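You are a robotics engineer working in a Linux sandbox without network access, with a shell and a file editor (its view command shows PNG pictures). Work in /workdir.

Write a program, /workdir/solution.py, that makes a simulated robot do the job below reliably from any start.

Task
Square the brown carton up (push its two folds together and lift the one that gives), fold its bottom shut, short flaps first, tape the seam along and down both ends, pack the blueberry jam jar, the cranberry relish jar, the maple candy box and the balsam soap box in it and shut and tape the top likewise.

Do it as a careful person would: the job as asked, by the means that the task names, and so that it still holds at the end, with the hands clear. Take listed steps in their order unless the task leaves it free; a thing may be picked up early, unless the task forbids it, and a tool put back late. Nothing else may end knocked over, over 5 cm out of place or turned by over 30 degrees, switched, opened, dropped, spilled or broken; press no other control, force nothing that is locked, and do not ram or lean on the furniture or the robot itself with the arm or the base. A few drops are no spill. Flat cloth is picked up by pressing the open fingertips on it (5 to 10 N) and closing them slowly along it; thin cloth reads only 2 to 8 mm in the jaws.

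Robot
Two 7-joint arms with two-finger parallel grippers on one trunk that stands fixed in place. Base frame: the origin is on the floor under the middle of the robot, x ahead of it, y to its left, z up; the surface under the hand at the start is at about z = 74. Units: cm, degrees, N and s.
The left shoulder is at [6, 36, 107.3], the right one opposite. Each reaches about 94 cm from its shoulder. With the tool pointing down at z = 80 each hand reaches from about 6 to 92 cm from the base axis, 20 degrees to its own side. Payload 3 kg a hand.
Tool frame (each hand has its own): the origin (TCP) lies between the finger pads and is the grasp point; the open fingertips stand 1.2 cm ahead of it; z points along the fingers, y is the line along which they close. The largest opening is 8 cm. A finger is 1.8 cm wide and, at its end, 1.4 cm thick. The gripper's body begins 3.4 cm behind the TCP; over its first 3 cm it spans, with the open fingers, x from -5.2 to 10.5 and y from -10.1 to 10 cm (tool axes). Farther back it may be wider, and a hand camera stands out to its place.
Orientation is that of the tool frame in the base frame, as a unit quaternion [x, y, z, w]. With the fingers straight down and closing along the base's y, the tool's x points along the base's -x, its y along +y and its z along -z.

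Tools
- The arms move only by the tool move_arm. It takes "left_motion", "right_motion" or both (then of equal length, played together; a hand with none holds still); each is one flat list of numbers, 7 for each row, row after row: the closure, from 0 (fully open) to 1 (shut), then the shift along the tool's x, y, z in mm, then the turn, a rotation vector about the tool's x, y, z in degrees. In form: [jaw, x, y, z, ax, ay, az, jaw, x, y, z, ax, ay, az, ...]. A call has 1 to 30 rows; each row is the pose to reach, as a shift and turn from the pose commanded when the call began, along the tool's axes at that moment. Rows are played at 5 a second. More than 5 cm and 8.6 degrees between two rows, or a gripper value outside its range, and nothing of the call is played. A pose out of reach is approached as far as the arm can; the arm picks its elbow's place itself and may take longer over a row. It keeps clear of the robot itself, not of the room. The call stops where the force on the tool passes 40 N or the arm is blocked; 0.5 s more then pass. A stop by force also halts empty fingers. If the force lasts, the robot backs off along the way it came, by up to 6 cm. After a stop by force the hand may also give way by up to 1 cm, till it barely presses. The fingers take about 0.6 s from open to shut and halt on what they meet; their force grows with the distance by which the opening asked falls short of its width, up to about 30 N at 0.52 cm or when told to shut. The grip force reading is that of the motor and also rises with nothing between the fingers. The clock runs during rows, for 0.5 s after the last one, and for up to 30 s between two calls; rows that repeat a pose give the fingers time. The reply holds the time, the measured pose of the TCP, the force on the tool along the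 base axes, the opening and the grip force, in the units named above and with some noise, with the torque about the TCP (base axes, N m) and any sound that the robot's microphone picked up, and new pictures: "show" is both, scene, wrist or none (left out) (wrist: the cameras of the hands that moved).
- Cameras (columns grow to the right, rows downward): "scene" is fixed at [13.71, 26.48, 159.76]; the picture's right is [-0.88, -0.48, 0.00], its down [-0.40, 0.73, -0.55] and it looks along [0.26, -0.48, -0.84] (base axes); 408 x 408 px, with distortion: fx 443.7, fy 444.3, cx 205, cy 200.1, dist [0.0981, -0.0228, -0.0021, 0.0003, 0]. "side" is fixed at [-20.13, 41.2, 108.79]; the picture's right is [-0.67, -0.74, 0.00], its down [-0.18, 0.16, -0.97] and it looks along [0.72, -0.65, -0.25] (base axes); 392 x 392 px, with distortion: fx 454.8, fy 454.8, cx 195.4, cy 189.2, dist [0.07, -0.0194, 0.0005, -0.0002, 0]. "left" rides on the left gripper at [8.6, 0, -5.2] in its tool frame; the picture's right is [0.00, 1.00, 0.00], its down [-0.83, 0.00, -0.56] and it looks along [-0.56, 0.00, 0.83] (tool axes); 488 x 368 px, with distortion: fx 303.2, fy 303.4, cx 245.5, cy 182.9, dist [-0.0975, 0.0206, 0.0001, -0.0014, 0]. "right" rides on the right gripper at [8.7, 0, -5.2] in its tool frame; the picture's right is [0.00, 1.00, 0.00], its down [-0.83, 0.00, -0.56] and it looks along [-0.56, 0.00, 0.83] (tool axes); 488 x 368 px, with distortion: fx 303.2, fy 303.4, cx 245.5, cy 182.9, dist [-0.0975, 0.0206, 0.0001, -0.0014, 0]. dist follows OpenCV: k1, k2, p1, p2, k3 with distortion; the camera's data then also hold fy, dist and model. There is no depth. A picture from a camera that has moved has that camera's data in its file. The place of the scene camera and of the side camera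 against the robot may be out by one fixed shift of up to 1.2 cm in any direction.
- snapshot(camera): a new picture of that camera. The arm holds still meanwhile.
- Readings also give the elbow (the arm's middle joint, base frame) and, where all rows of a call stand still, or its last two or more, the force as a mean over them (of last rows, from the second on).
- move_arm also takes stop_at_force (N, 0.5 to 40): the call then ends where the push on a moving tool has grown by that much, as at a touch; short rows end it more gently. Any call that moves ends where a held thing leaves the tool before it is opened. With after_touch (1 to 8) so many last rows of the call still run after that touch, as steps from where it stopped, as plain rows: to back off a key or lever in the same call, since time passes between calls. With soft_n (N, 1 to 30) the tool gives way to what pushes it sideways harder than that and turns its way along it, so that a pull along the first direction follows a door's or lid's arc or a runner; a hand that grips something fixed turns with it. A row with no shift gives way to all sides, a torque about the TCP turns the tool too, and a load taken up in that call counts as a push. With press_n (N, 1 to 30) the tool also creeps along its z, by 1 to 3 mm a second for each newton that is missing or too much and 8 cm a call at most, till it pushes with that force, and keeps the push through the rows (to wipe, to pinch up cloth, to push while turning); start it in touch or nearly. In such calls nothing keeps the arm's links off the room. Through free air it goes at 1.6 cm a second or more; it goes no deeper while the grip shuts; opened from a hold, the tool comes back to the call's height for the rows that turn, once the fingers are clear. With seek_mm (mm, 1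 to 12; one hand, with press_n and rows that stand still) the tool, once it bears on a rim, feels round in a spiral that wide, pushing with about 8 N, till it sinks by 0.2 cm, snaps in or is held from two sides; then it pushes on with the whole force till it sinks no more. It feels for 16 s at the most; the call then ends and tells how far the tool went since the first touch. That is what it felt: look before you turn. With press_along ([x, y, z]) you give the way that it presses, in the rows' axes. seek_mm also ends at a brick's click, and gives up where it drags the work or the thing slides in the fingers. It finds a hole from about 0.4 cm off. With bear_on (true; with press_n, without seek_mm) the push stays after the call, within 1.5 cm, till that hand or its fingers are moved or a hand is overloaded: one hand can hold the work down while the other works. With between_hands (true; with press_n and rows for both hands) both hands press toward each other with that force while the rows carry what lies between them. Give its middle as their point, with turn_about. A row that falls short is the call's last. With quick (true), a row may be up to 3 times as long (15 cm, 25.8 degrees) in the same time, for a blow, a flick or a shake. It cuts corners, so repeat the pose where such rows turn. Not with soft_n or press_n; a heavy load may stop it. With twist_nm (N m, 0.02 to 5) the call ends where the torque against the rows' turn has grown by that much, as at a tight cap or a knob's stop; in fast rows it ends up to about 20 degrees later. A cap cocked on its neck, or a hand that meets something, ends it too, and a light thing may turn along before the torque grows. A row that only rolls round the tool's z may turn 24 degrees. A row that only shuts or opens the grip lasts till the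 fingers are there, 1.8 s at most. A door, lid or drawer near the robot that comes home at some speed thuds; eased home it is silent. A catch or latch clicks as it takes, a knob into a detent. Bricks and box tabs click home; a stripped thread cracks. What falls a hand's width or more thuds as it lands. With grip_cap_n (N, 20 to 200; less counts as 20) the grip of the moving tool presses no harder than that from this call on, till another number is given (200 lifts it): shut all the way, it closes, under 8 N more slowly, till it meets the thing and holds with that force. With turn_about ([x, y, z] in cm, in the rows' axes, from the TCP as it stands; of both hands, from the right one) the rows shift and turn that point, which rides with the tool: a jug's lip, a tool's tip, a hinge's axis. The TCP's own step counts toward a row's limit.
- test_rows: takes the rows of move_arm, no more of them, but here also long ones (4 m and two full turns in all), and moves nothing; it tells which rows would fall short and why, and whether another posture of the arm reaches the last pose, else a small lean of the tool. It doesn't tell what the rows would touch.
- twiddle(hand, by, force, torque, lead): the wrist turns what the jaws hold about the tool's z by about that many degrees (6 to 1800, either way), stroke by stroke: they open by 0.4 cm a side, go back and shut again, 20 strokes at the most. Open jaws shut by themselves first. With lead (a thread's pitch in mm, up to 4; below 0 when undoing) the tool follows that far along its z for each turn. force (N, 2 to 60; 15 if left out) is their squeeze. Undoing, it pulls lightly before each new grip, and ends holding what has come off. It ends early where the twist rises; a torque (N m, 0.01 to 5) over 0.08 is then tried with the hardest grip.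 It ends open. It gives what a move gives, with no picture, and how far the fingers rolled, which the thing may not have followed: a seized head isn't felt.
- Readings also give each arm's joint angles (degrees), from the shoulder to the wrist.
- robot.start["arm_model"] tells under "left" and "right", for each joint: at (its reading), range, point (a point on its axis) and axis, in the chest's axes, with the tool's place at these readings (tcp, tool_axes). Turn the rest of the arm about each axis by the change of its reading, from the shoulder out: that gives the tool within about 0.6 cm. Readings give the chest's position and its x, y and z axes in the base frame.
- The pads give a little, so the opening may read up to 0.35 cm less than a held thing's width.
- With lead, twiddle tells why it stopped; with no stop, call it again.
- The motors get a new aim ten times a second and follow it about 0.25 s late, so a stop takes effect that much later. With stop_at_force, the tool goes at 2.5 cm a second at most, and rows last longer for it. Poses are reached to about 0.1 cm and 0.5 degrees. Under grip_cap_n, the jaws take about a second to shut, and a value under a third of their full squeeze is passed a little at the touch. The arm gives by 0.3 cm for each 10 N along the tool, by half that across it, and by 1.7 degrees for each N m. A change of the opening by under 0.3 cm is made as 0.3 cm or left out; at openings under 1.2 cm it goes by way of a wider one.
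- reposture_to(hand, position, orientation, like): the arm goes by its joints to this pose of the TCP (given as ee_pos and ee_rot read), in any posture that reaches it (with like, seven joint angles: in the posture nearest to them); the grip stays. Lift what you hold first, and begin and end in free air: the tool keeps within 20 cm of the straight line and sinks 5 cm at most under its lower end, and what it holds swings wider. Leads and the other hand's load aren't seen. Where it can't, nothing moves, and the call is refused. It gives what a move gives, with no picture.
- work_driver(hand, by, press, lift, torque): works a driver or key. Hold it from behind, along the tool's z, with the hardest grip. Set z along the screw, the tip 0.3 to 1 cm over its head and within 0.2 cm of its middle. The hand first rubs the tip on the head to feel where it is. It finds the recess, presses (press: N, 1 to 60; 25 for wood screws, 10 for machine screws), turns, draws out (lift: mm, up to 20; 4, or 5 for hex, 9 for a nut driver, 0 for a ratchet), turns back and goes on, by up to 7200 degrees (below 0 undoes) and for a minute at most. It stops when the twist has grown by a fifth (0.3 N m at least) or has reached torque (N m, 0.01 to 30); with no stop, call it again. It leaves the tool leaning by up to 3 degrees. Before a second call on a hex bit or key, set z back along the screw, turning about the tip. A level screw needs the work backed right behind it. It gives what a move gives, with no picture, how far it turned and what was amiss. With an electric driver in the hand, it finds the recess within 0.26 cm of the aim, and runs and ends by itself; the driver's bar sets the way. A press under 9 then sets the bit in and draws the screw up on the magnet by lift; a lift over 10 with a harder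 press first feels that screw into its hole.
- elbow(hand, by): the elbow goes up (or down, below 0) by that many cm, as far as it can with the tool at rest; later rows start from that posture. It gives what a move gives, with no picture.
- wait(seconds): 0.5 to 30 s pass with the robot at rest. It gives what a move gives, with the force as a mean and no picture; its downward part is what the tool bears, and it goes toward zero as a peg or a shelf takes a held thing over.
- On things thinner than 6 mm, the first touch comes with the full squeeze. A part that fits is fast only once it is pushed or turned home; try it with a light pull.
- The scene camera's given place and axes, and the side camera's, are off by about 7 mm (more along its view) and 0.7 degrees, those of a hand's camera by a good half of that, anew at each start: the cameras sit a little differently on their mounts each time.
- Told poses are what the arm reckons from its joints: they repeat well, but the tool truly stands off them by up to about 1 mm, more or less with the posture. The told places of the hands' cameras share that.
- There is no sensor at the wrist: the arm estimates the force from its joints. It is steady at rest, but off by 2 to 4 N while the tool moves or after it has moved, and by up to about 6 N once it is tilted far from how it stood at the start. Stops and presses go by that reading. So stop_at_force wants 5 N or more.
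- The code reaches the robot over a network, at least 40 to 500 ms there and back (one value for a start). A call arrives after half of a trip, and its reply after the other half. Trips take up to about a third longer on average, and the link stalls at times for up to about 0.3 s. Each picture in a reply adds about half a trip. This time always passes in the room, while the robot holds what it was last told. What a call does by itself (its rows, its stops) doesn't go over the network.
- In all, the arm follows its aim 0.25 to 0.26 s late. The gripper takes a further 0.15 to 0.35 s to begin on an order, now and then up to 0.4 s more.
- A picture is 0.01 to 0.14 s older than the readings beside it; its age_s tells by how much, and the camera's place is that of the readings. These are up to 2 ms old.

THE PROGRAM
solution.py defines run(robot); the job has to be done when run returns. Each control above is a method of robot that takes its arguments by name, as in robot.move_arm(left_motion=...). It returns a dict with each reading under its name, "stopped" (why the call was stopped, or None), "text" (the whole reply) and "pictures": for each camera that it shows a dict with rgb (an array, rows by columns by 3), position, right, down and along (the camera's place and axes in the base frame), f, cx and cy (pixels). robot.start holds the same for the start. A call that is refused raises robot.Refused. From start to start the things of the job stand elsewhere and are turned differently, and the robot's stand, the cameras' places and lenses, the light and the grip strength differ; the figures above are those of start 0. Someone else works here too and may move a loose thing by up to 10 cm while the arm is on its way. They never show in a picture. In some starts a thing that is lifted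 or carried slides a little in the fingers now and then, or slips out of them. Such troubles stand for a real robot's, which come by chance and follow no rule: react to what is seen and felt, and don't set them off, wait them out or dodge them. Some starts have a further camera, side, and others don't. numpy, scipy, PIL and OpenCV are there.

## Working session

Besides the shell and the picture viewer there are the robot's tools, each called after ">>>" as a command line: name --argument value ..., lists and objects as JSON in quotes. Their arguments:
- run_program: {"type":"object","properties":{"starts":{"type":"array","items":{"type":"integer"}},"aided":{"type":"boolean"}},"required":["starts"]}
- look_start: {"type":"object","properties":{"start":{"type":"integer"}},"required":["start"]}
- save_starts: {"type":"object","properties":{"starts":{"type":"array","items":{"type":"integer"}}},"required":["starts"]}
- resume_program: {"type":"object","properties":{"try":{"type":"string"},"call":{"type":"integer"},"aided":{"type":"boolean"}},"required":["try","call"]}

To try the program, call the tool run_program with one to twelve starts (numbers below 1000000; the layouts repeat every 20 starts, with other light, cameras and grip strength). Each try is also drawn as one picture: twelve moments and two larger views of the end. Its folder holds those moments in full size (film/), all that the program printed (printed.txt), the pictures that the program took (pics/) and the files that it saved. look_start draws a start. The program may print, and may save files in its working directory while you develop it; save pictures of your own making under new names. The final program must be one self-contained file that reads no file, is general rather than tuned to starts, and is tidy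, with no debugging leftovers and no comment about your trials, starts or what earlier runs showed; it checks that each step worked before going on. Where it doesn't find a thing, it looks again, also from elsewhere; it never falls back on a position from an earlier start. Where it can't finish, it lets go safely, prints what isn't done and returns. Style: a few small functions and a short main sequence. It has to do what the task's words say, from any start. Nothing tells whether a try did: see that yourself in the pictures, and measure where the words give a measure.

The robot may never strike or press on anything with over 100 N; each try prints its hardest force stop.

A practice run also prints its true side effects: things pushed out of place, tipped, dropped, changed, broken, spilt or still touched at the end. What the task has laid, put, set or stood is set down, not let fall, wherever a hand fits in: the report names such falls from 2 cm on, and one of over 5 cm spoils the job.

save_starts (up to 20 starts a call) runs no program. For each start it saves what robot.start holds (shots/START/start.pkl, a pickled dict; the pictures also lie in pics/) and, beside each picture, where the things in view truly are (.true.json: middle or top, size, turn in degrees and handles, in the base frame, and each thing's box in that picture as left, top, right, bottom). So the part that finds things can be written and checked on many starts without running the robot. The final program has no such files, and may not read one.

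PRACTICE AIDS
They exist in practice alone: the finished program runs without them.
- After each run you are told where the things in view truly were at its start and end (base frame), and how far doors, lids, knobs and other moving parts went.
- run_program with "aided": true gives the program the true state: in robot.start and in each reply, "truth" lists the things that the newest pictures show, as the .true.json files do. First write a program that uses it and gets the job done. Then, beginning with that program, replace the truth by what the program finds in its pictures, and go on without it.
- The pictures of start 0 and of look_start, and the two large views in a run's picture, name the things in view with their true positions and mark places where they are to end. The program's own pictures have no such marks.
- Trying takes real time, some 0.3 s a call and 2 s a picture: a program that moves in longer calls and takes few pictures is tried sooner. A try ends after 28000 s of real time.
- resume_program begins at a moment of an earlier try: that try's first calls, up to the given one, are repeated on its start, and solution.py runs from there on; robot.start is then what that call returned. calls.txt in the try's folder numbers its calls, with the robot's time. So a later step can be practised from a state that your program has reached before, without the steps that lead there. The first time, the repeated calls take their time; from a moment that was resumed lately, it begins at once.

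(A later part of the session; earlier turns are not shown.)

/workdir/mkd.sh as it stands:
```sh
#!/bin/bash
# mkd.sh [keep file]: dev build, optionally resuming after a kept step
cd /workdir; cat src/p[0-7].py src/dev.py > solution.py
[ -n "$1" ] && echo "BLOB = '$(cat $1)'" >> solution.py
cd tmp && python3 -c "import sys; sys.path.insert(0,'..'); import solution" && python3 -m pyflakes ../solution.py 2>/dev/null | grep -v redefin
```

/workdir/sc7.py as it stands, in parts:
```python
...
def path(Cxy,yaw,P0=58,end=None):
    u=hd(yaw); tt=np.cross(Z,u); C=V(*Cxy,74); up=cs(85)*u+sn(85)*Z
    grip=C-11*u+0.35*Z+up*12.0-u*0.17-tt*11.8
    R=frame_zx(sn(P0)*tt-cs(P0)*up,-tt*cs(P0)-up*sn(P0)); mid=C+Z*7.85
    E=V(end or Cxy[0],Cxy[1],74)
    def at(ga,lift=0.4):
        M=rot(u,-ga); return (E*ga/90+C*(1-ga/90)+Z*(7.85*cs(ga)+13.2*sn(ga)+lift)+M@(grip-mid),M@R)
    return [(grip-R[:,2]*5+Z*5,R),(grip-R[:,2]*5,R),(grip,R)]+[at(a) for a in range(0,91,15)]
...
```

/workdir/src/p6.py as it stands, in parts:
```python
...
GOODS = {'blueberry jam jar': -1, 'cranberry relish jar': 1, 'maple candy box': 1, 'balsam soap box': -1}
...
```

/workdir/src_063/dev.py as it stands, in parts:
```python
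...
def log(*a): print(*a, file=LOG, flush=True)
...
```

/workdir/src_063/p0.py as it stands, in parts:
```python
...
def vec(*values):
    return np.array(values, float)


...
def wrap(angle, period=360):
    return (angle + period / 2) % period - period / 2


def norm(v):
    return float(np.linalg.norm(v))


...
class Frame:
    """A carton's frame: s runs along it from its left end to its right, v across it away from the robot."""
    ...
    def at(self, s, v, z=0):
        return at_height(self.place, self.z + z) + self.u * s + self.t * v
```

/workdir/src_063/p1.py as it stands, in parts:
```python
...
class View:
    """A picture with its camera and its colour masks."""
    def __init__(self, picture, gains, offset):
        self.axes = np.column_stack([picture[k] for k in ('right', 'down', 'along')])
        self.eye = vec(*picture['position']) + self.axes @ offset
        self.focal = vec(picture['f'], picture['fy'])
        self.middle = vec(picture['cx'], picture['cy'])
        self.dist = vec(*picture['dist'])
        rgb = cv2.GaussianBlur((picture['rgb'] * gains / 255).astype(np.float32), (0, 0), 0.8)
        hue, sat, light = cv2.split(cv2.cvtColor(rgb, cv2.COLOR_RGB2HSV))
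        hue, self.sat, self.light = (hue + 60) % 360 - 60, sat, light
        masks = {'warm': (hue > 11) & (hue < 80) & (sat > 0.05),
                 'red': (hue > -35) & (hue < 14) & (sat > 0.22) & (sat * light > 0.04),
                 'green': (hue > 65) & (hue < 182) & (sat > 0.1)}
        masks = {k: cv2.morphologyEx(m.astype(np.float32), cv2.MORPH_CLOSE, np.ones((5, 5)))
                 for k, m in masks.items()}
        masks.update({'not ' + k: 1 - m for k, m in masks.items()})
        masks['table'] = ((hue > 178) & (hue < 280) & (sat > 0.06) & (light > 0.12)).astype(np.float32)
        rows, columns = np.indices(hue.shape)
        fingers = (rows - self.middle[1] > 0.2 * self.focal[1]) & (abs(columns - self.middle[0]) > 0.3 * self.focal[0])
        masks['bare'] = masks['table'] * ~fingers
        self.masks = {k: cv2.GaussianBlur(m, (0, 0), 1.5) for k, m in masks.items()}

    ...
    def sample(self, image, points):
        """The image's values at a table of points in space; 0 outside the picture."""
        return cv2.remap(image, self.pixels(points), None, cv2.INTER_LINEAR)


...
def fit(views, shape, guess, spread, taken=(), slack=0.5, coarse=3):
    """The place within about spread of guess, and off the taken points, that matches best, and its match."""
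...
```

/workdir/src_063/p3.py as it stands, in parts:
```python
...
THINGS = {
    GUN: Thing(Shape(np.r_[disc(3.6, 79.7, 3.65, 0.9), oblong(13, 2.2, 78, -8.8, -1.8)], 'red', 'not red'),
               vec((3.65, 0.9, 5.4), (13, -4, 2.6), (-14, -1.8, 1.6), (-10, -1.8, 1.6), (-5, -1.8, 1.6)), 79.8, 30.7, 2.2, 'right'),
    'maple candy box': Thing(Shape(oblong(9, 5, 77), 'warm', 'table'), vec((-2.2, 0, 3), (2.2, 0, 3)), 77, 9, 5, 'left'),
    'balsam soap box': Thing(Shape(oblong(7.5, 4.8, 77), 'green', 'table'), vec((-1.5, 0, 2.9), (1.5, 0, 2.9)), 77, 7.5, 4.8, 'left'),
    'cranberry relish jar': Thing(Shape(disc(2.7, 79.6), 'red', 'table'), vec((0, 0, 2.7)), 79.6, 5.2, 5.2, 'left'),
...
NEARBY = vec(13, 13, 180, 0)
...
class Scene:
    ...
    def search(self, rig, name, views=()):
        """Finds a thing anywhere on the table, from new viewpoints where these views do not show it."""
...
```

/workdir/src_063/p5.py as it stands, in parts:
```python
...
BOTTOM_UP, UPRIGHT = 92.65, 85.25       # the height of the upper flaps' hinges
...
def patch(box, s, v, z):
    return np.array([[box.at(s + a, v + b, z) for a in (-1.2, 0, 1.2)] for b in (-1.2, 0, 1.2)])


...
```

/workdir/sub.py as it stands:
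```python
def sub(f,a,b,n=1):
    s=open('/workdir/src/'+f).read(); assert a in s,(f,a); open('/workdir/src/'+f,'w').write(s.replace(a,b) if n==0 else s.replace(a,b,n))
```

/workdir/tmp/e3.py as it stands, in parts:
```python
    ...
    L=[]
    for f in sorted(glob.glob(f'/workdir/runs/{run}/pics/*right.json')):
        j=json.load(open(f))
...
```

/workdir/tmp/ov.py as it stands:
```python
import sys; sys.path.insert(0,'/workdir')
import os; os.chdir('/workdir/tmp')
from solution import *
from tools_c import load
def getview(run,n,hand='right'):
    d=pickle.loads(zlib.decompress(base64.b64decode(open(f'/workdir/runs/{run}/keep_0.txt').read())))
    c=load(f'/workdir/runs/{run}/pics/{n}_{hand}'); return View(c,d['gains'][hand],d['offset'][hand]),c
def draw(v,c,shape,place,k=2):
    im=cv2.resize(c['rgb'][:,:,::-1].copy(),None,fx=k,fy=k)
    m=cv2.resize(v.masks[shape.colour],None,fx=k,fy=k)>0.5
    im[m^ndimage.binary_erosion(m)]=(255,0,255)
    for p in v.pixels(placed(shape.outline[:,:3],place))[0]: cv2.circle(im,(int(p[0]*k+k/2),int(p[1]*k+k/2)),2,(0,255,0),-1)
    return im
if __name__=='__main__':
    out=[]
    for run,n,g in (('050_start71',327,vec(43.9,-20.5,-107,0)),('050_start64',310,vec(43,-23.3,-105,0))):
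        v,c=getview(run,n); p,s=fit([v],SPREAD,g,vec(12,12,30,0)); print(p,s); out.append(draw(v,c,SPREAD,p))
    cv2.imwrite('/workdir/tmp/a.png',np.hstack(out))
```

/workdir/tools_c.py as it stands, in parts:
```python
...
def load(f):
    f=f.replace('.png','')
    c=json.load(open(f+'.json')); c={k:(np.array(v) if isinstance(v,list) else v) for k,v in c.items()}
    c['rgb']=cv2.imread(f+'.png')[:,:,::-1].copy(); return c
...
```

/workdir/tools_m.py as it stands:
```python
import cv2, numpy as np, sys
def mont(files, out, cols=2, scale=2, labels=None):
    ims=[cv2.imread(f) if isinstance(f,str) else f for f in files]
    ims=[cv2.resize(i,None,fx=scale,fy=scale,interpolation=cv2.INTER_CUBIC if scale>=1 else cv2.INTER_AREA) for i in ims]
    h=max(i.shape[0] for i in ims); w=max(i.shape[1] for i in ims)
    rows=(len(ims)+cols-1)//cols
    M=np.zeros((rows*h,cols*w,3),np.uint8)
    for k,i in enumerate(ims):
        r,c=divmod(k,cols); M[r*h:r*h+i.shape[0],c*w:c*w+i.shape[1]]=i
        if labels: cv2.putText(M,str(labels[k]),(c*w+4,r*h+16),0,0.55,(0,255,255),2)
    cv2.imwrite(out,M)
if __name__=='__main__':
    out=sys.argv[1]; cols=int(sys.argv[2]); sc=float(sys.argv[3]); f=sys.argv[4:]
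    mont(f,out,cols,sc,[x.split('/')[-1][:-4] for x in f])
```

View /workdir/tmp/a.png

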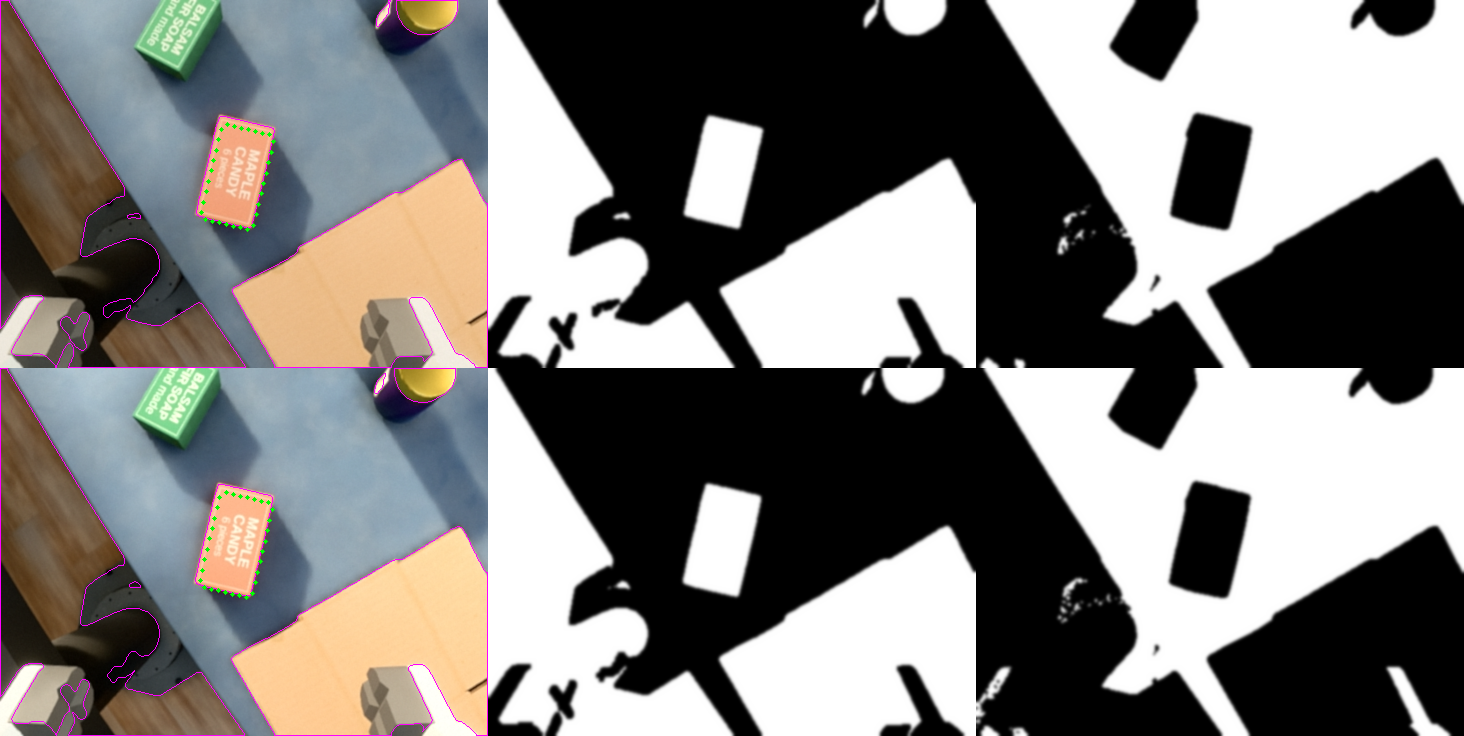

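```bash
cd /workdir; python3 - <<'E'
import sys; sys.path.insert(0,'/workdir')
from sub import sub
sub('p1.py',"(sat > 0.22) & (sat * light > 0.04)","(sat > np.where(light > 0.9, 0.13, 0.22)) & (sat * light > 0.04)")
E
./mkd.sh; cd tmp; cat > e6.py <<'E'
from ov import *
import glob, json, re, ast
from multiprocessing import Pool
jobs=[]
for d in sorted(glob.glob('/workdir/runs/0[4-6]*/keep_0.txt')):
    run=d.split('/')[-2]
    if int(run[:3])<50: continue
    cams=[(f,json.load(open(f))) for f in sorted(glob.glob(f'/workdir/runs/{run}/pics/*t.json'))]
    used=set()
    for m in re.finditer(r'took (.*?) \[.*?\] (\(.*?\)) o',open(f'/workdir/runs/{run}/log.txt').read()):
        name=m.group(1); c,yaw,tilt=ast.literal_eval(m.group(2)); hand=THINGS[name].hand
        L=[f for f,j in cams if hand in f.split('/')[-1] and abs(j['position'][2]-105)<1 and np.hypot(j['position'][0]-c[0],j['position'][1]-c[1])<1.6 and f not in used]
        if L: used.add(L[-1]); jobs.append((run,L[-1].split('/')[-1][:3],hand,name,c,yaw))
jobs.append(('063_start114','039','left','maple candy box',[42,3.3],-137))
def f(job):
    run,n,hand,name,c,yaw=job
    v,_=getview(run,n,hand); r=[]
    for sl in (0.5,0.8,1.1):
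        p,s=fit([v],THINGS[name].shape,vec(c[0]+1,c[1]-1,0,0),NEARBY*vec(.4,.4,1,0),slack=sl)
        r.append((np.hypot(p[0]-c[0],p[1]-c[1]),0 if 'jar' in name else abs(wrap(p[2]-yaw,180)),s))
    return name,run,n,r
with Pool(4) as P: R=P.map(f,jobs)
for name in THINGS:
    a=np.array([r[3] for r in R if r[0]==name]); print(name,len(a))
    for k in range(3): print('   err',np.quantile(a[:,k,0],[.5,.9,1]),'yaw',np.quantile(a[:,k,1],[.5,.9,1]),'score',np.quantile(a[:,k,2],[0,.1,.5]))
for r in R:
    if r[3][2][0]>0.6 or r[3][2][2]<0.8: print(r[:3],np.array(r[3]).ravel())
E
nproc; time python3 e6.py
```

```text
2
tape gun 71
   err [ 0.29  1.36 10.34] yaw [ 0.35  1.41 19.75] score [0.15 0.77 0.89]
   err [0.29 1.38 9.99] yaw [ 0.35  1.39 39.05] score [0.16 0.88 0.97]
   err [ 0.34  1.47 10.  ] yaw [ 0.44  1.17 20.92] score [0.14 0.91 1.  ]
maple candy box 41
   err [0.12 0.25 8.34] yaw [ 0.35  1.01 45.12] score [0.52 0.89 0.98]
   err [0.1  0.17 8.34] yaw [ 0.52  1.25 45.55] score [0.81 1.   1.  ]
   err [0.1  0.17 8.34] yaw [ 0.54  1.08 45.17] score [0.94 1.   1.  ]
balsam soap box 21
   err [0.08 0.13 0.14] yaw [0.28 0.89 1.33] score [0.99 0.99 1.  ]
   err [0.08 0.12 0.14] yaw [0.32 0.8  1.32] score [1. 1. 1.]
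   err [0.08 0.12 0.13] yaw [0.4  0.87 1.62] score [1. 1. 1.]
cranberry relish jar 21
   err [0.09 0.16 0.18] yaw [0. 0. 0.] score [0.99 0.99 1.  ]
   err [0.1  0.15 0.18] yaw [0. 0. 0.] score [1. 1. 1.]
   err [0.09 0.15 0.18] yaw [0. 0. 0.] score [1. 1. 1.]
blueberry jam jar 31
   err [0.08 0.18 0.3 ] yaw [0. 0. 0.] score [0.99 1.   1.  ]
   err [0.09 0.19 0.31] yaw [0. 0. 0.] score [1. 1. 1.]
   err [0.09 0.19 0.3 ] yaw [0. 0. 0.] score [0.99 1.   1.  ]
('tape gun', '054_start102', '285') [1.55 0.96 0.91 1.56 0.75 0.99 1.58 0.89 1.  ]
('tape gun', '054_start102', '027') [1.52 0.55 0.95 1.49 0.74 1.   1.5  0.81 1.  ]
('tape gun', '054_start103', '355') [0.45 0.99 0.92 0.52 0.91 0.99 0.65 0.94 1.  ]
('tape gun', '054_start105', '349') [3.51 9.7  0.16 3.45 9.42 0.2  5.5  0.74 0.22]
('tape gun', '054_start107', '197') [10.34 17.21  0.15  9.99 15.58  0.16 10.   15.4   0.14]
('tape gun', '054_start109', '429') [1.13 0.34 0.96 1.18 0.5  1.   1.18 0.38 1.  ]
('tape gun', '054_start109', '382') [1.14 0.52 0.96 1.08 0.45 1.   1.07 0.42 1.  ]
('tape gun', '061_start108', '364') [1.   0.11 0.95 0.98 0.01 0.99 0.95 0.11 1.  ]
('tape gun', '061_start108', '155') [0.81 0.1  0.95 0.89 0.06 1.   0.92 0.02 1.  ]
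('tape gun', '061_start110', '418') [1.36 0.49 0.92 1.38 0.54 0.97 1.47 0.64 1.  ]
('tape gun', '061_start110', '025') [1.3  0.9  0.88 1.26 0.78 0.97 1.11 0.74 1.  ]
('tape gun', '061_start112', '344') [0.66 0.41 0.92 0.62 0.58 0.98 0.67 0.74 1.  ]
('tape gun', '062_start110', '444') [1.74 0.35 0.78 1.69 0.36 0.84 1.65 0.68 0.84]
('tape gun', '063_start115', '342') [2.29 1.83 0.83 2.27 1.64 0.91 2.47 2.11 0.94]
('tape gun', '063_start116', '440') [ 3.37 19.75  0.33  6.75 39.05  0.36  3.39 20.92  0.38]
('maple candy box', '063_start116', '317') [ 8.34 45.12  0.98  8.34 45.55  1.    8.34 45.17  1.  ]
('tape gun', '063_start117', '339') [0.52 2.9  0.82 0.7  2.98 0.92 0.73 2.99 0.95]
('tape gun', '063_start117', '301') [0.45 0.81 0.81 0.59 0.68 0.89 0.71 1.17 0.92]
('tape gun', '063_start119', '426') [1.02 0.55 0.92 0.97 0.55 0.97 0.98 0.78 0.99]
('tape gun', '063_start120', '296') [1.29 0.22 0.96 1.33 0.33 0.99 1.42 0.22 1.  ]
('tape gun', '063_start120', '184') [0.93 0.03 0.93 0.85 0.11 0.99 0.79 0.26 1.  ]
real	0m48.503s
user	1m22.393s
sys	0m10.875s
```

```bash
cd /workdir; for r in runs/06[13]_* runs/054_*; do echo -n "${r:5:3}${r:14}: "; grep " locate \| sheet " $r/log.txt | python3 -c "
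import sys,re
for l in sys.stdin:
    if 'sheet' in l: print('s'+l.split('(')[0].split()[-1],end=' ')
    else:
        m=re.search(r'(\]|None) ([0-9.]+)',l); print(('N' if 'None' in l.split('tilt')[0] else '')+m.group(2),end=' ')
print()"; done; cat runs/063_start146/log.txt | cut -c1-180 | tail -32
```

```text
061108: s0.84 s0.86 0.97 0.99 0.9 0.55 0.92 0.92 0.96 0.77 0.77 0.77 0.75 0.77 0.56 0.93 
061110: s0.82 s0.82 0.86 0.98 1.0 0.59 0.93 0.93 0.98 0.84 0.85 0.85 0.85 0.85 0.58 0.94 0.94 
061112: s0.8 s0.8 0.83 0.95 0.93 0.62 0.93 0.93 0.98 0.81 0.83 0.82 0.84 0.81 0.59 0.94 
061126: s0.85 s0.76 0.68 
063114: 
063115: s0.62 s0.62 0.7 0.81 0.76 0.64 0.82 0.62 0.82 0.65 0.82 0.62 0.81 0.62 0.82 0.64 
063116: s0.87 s0.87 0.97 0.98 0.91 0.6 0.91 0.93 0.97 0.77 0.77 0.77 0.77 0.77 0.6 0.82 0.58 
063117: s0.75 s0.76 0.79 0.84 0.73 0.47 0.83 0.49 0.82 0.47 0.82 0.5 0.84 0.5 
063118: s0.73 s0.72 0.73 0.79 0.97 0.62 0.9 0.91 0.95 0.81 0.83 0.82 0.82 0.82 0.59 0.91 
063119: s0.79 s0.73 0.72 0.97 0.78 0.62 0.78 0.77 0.82 0.67 0.64 0.66 0.67 0.66 0.61 0.81 
063120: s0.81 s0.79 0.81 0.99 0.99 0.61 0.94 0.93 0.58 0.93 0.93 0.59 0.93 0.93 0.98 0.85 0.83 0.82 0.83 
063146: s0.8 s0.74 0.7 0.99 0.65 
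054100: s0.82 s0.82 0.85 0.89 0.99 0.61 0.93 0.94 0.98 0.86 0.86 0.86 0.86 0.86 
054101: s0.62 s0.67 0.72 0.82 0.86 0.63 0.9 0.6 0.89 0.59 0.88 0.89 0.93 0.76 0.76 0.77 0.78 0.76 0.76 
054102: s0.79 s0.8 0.71 0.8 0.94 0.61 0.93 0.59 0.93 0.58 0.93 
054103: s0.83 s0.88 0.77 0.78 0.89 0.6 0.93 0.92 0.95 0.77 0.77 0.77 0.77 0.76 0.58 0.93 
054105: s0.82 s0.81 0.71 0.73 0.9 0.6 0.93 0.93 0.98 0.77 0.76 0.77 0.77 0.77 0.6 0.59 
054106: s0.61 s0.48 0.57 
054107: s0.86 s0.82 0.95 0.98 0.94 0.5 
054109: s0.83 s0.82 s0.84 s0.8 0.71 0.97 0.92 0.58 0.89 0.91 0.94 0.67 0.68 0.68 0.7 0.68 0.64 0.92 0.93 
#17 KEEP 0 t=24
edge 42.5 work [  48.    -30.7  -118.98    0.  ] {'left': array([ 0.11, -0.47,  0.  ]), 'right': array([0.39, 0.03, 0.  ])}
#26 took tape gun [ 65.37 -55.39   9.78] ([65.4, -55.5, 78.9], 10.0, 0) o 2.2
    ~27 t=43.6 tape gun rel [-4.55  1.67  0.94] z 84 tilt 0 o 2.2 g 28.1 F [-0.6  0.3 -5.3] T [-0.24 -0.05  0.12]
  !30 move_arm in ['lay_down', 'set_down'] stopped in row 8 (right hand): the force on the tool changed by as much as was asked
#41 took maple candy box [ 60.04   3.53 -10.77] ([59.9, 3.6, 77.4], 170.0, 0) o 4.9
    ~42 t=72.4 maple can rel [-0.01  0.06  1.36] z 84 tilt 0 o 4.9 g 17.0 F [ 1.1  0.5 -1.2] T [ 0.23 -0.06  0.05]
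#51 sheet [ 61.57 -20.64] -105.3 0.8 ([61.3, -20.5, 74.2], -106.0, 0)
#61 sheet [ 56.48 -16.55] -96.1 0.74 ([56.2, -16.5, 74.2], -97.0, 0)
#75 locate [ 56.06 -18.09 -96.08   0.  ] 0.7 bawa=95 tilt 0 ([50.9, -16.3, 81.8], -96.0)
#75 KEEP 1 t=158
#88 locate [ 56.18 -17.93 -89.39  -6.25] 0.99 bawa=96 tilt 90 ([56.0, -17.1, 92.1], -89.0)
#88 KEEP 2 t=187
#98 locate [  48.04  -30.67 -118.35   -1.22] 0.65 bawa=90 tilt 90 ([47.8, -30.6, 92.1], -119.0)
#98 KEEP 3 t=208
#103 dwell lebo=157 ribo=155 [-0.7 -2.2  2.6] [0.6 1.8 0.1]
#112 short False bawa=91 lebo=95 ribo=94 tilt 90 ([47.9, -30.5, 92.1], -119.0)
#120 raised bawa=90 lebo=95 ribo=94 tilt 90 ([48.0, -30.5, 92.1], -119.0)
#124 dwell lebo=165 ribo=162 [-1.7 -2.  -0.1] [-0.3  2.1  1. ]
#133 short False bawa=90 lebo=101 ribo=98 tilt 90 ([48.0, -30.5, 92.1], -118.0)
#141 raised bawa=90 lebo=101 ribo=98 tilt 90 ([48.0, -30.5, 92.1], -118.0)
#145 dwell lebo=163 ribo=163 [-0.9 -2.5  0. ] [-0.4  1.9 -0.6]
#154 short False bawa=90 lebo=101 ribo=100 tilt 90 ([48.0, -30.5, 92.1], -119.0)
#162 raised bawa=90 lebo=101 ribo=99 tilt 90 ([48.1, -30.5, 92.1], -118.0)
#166 dwell lebo=164 ribo=164 [-0.7 -2.9 -0.7] [-0.3  1.2 -0.7]
#175 short False bawa=90 lebo=101 ribo=101 tilt 90 ([48.1, -30.4, 92.1], -118.0)
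STOP the flaps do not fold shut ['run:1379', 'seal_bottom:1120', 'seal:1109']
#178 END t=450 | l [ 46.  22. 110.] F[ 0.  1. -0.] o8.0 [21, -23, -2, 138, -1, 65, 20] | r [ 38.  -57.6 107.6] F[-2. -0. -1.] o8.0 [-8, -7, -29, 123, 4, 96, 13]
```

```bash
cd /workdir; python3 tools_m.py tmp/a.png 3 1 $(ls runs/063_start146/pics/*right.png | tail -9 | head -6)
```

```text
(no output)
```

View /workdir/tmp/a.png

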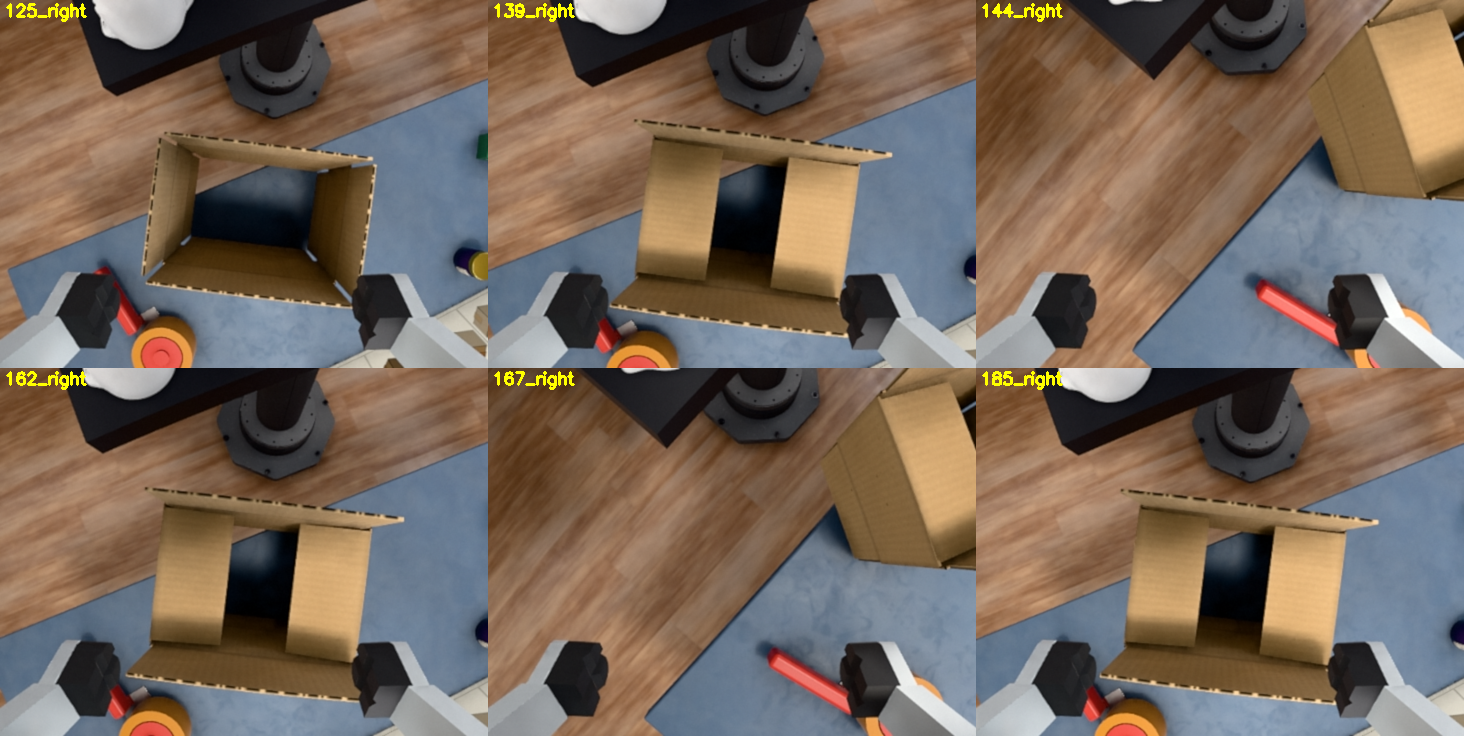

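```bash
cd /workdir/tmp; cat > e7.py <<'E'
from ov import *
import glob,json,re
out=[]
for run in sorted(d.split('/')[-2] for d in glob.glob('/workdir/runs/0[56]*/keep_6.txt')):
    try: d=pickle.loads(zlib.decompress(base64.b64decode(open(f'/workdir/runs/{run}/keep_6.txt').read())))
    except Exception as e: continue
    box=Frame(d['scene']['carton'],UPRIGHT)
    L=[]
    for f in sorted(glob.glob(f'/workdir/runs/{run}/pics/*right.json')):
        j=json.load(open(f))
        if abs(j['position'][2]-121.85)<0.4 and abs(j['position'][1]+24)<6: L.append(f.split('/')[-1][:3])
    if len(L)<4: continue
    F=[]
    for n in L[:5]:
        c=load(f'/workdir/runs/{run}/pics/{n}_right'); v=View(c,d['gains']['right'],d['offset']['right'])
        rgb=cv2.GaussianBlur((c['rgb']*d['gains']['right']/255).astype(np.float32),(0,0),0.8)
        ref=v.sample(rgb,patch(box,0,-12,0.5)).mean((0,1)); row=[]
        for name,side in GOODS.items():
            s,t,z=(0,3.4*side,-5) if 'jar' in name else (7*side,0,-7.5)
            P=np.array([[box.at(s+a,t+b,z) for a in np.linspace(-1.2,1.2,7)] for b in np.linspace(-1.5,1.5,7)])
            row.append(v.sample(rgb,P).mean((0,1))/ref)
        F.append(row)
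        if n==L[min(3,len(L)-1)] or n==L[2]: out.append(c['rgb'][100:280,140:350,::-1])
    F=np.log(np.array(F)+0.03); D=np.diff(F,axis=0)
    lum=D.mean(-1); col=np.linalg.norm(D-lum[...,None],axis=-1)
    print(run[4:],'hit',*[f'{lum[k,k]:.2f}/{col[k,k]:.2f}' for k in range(len(D))],'| miss',*[f'{lum[k-1,k]:.2f}/{col[k-1,k]:.2f}' for k in range(1,min(4,len(D)+1))])
while len(out)%8: out.append(out[0]*0)
cv2.imwrite('/workdir/tmp/a.png',np.vstack([np.hstack(out[i:i+8]) for i in range(0,len(out),8)]))
E
python3 e7.py
```

```text
start64 hit 0.45/0.24 0.48/0.31 0.26/0.14 0.07/0.45 | miss 0.00/0.01 0.00/0.00 -0.01/0.01
start71 hit 0.28/0.28 0.58/0.26 0.14/0.18 0.06/0.41 | miss -0.03/0.00 -0.03/0.01 0.00/0.00
start73 hit 0.29/0.16 0.44/0.28 0.14/0.12 0.10/0.42 | miss -0.02/0.01 -0.02/0.00 0.00/0.00
start84 hit 0.43/0.24 0.46/0.32 0.16/0.16 0.15/0.42 | miss -0.03/0.00 0.01/0.00 0.00/0.00
start89 hit 0.37/0.27 0.37/0.28 0.20/0.16 0.15/0.41 | miss -0.02/0.00 -0.05/0.01 -0.00/0.00
start100 hit 0.36/0.14 0.49/0.27 0.12/0.10 0.12/0.44 | miss -0.02/0.00 -0.01/0.00 0.01/0.00
start101 hit 0.50/0.16 0.58/0.49 0.27/0.16 0.24/0.52 | miss -0.07/0.01 -0.03/0.02 -0.01/0.00
start103 hit 0.22/0.29 0.39/0.25 0.03/0.27 0.16/0.44 | miss -0.02/0.01 -0.01/0.00 -0.01/0.00
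start105 hit 0.44/0.19 0.44/0.29 0.12/0.19 0.19/0.43 | miss 0.02/0.01 -0.05/0.01 -0.01/0.00
start109 hit 0.24/0.33 0.36/0.30 0.14/0.26 0.20/0.40 | miss -0.02/0.00 -0.07/0.02 0.01/0.00
start108 hit 0.33/0.31 0.51/0.36 0.13/0.24 0.16/0.41 | miss -0.05/0.01 -0.02/0.00 -0.02/0.00
start110 hit 0.35/0.29 0.41/0.27 0.14/0.17 0.12/0.41 | miss -0.02/0.01 -0.03/0.01 0.01/0.00
start112 hit 0.27/0.26 0.52/0.30 0.15/0.14 0.14/0.39 | miss -0.01/0.01 -0.02/0.00 0.00/0.00
start116 hit 0.23/0.13 0.55/0.28 0.01/0.12 0.08/0.40 | miss -0.01/0.00 -0.01/0.00 -0.02/0.00
start118 hit 0.26/0.36 0.39/0.30 0.09/0.26 0.20/0.48 | miss -0.02/0.00 -0.02/0.01 -0.00/0.00
start119 hit 0.17/0.11 0.55/0.29 0.05/0.06 0.10/0.40 | miss -0.00/0.01 -0.02/0.01 0.00/0.00
start120 hit 0.24/0.22 0.34/0.26 0.03/0.03 | miss -0.00/0.00 -0.01/0.00 -0.00/0.00
```

View /workdir/tmp/a.png

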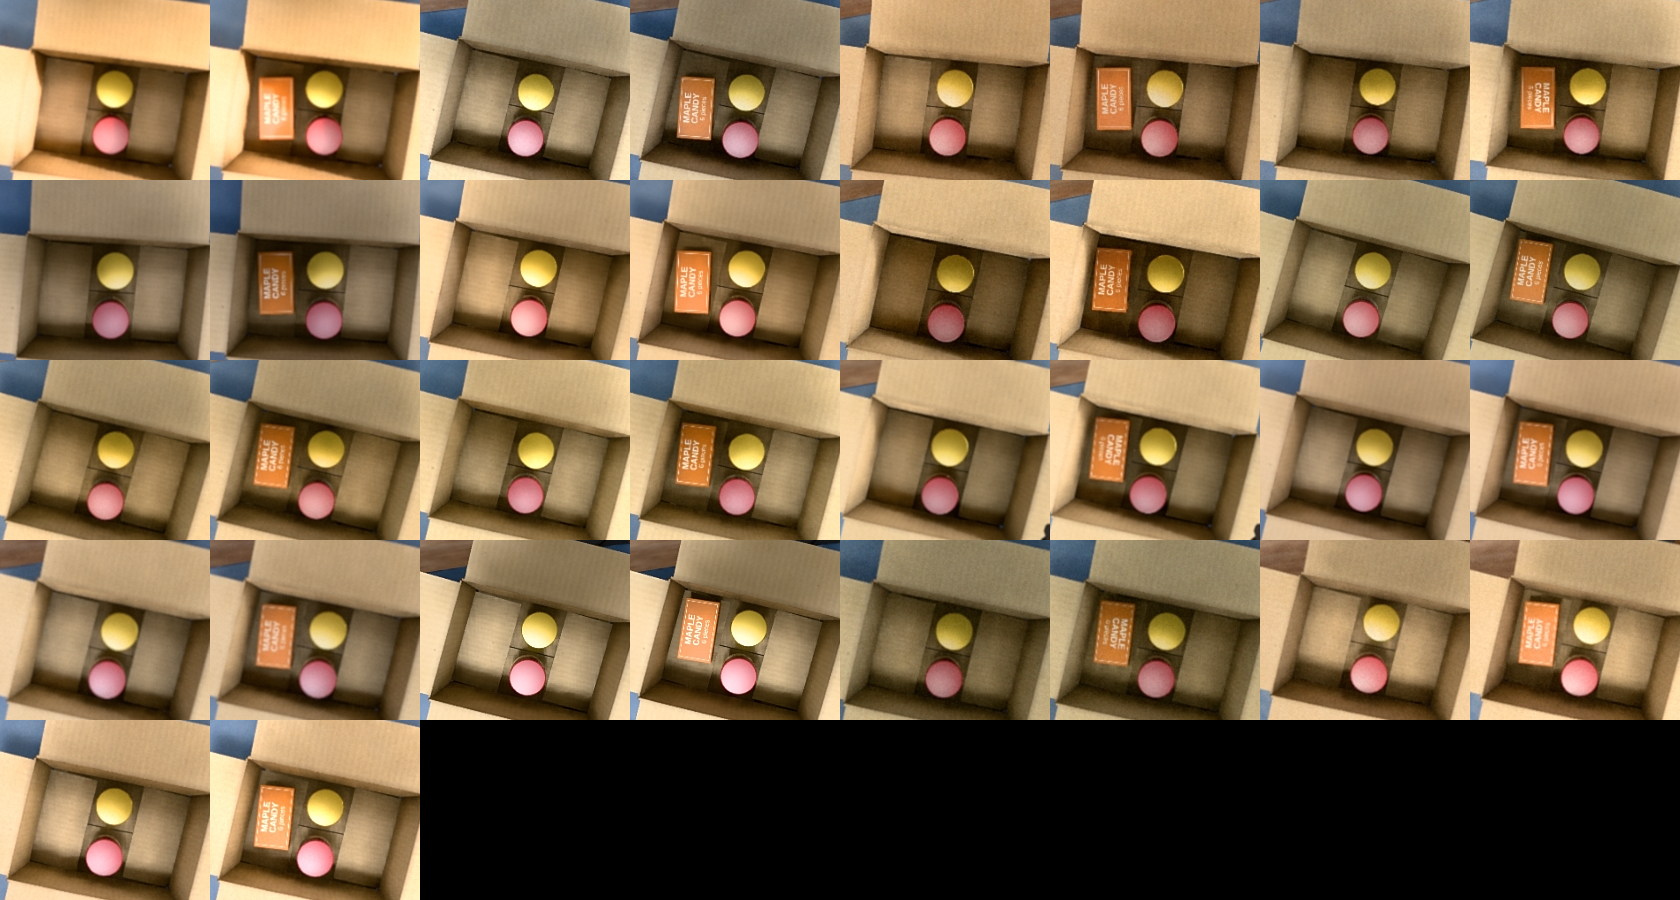

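```bash
cd /workdir/tmp; python3 - <<'E'
s=open('e7.py').read()
s=s.replace("np.linspace(-1.2,1.2,7)] for b in np.linspace(-1.5,1.5,7)])","np.linspace(-1.6,1.6,9)] for b in np.linspace(-1.6,1.6,9)])")
s=s.replace("row.append(v.sample(rgb,P).mean((0,1))/ref)","row.append(v.sample(rgb/(rgb.sum(-1,keepdims=True)+0.01),P))")
a=s.index("    F=np.log"); b=s.index("while len")
s=s[:a]+"""    D=abs(np.diff(np.array(F),axis=0)).sum(-1).mean((-1,-2))
    print(run[4:],'hit',*[f'{D[k,k]:.3f}' for k in range(len(D))],'| miss',*[f'{D[k-1,k]:.3f}' for k in range(1,min(4,len(D)+1))])
"""
open('e7.py','w').write(s)
E
python3 e7.py
```

```text
start64 hit 0.108 0.177 0.078 0.251 | miss 0.007 0.003 0.003
start71 hit 0.153 0.176 0.125 0.238 | miss 0.008 0.004 0.004
start73 hit 0.122 0.180 0.098 0.235 | miss 0.010 0.005 0.006
start84 hit 0.117 0.187 0.119 0.240 | miss 0.009 0.008 0.007
start89 hit 0.135 0.155 0.122 0.227 | miss 0.005 0.006 0.002
start100 hit 0.138 0.175 0.085 0.252 | miss 0.010 0.003 0.003
start101 hit 0.097 0.283 0.121 0.295 | miss 0.017 0.012 0.009
start103 hit 0.143 0.144 0.159 0.251 | miss 0.005 0.004 0.005
start105 hit 0.123 0.177 0.131 0.237 | miss 0.010 0.006 0.004
start109 hit 0.151 0.175 0.155 0.223 | miss 0.006 0.010 0.003
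start108 hit 0.137 0.239 0.149 0.237 | miss 0.008 0.002 0.003
start110 hit 0.137 0.176 0.113 0.229 | miss 0.010 0.004 0.002
start112 hit 0.137 0.211 0.103 0.214 | miss 0.011 0.002 0.003
start116 hit 0.121 0.186 0.092 0.218 | miss 0.007 0.002 0.002
start118 hit 0.159 0.169 0.158 0.267 | miss 0.009 0.008 0.008
start119 hit 0.101 0.193 0.069 0.220 | miss 0.013 0.004 0.005
start120 hit 0.140 0.164 0.055 | miss 0.005 0.003 0.003
```

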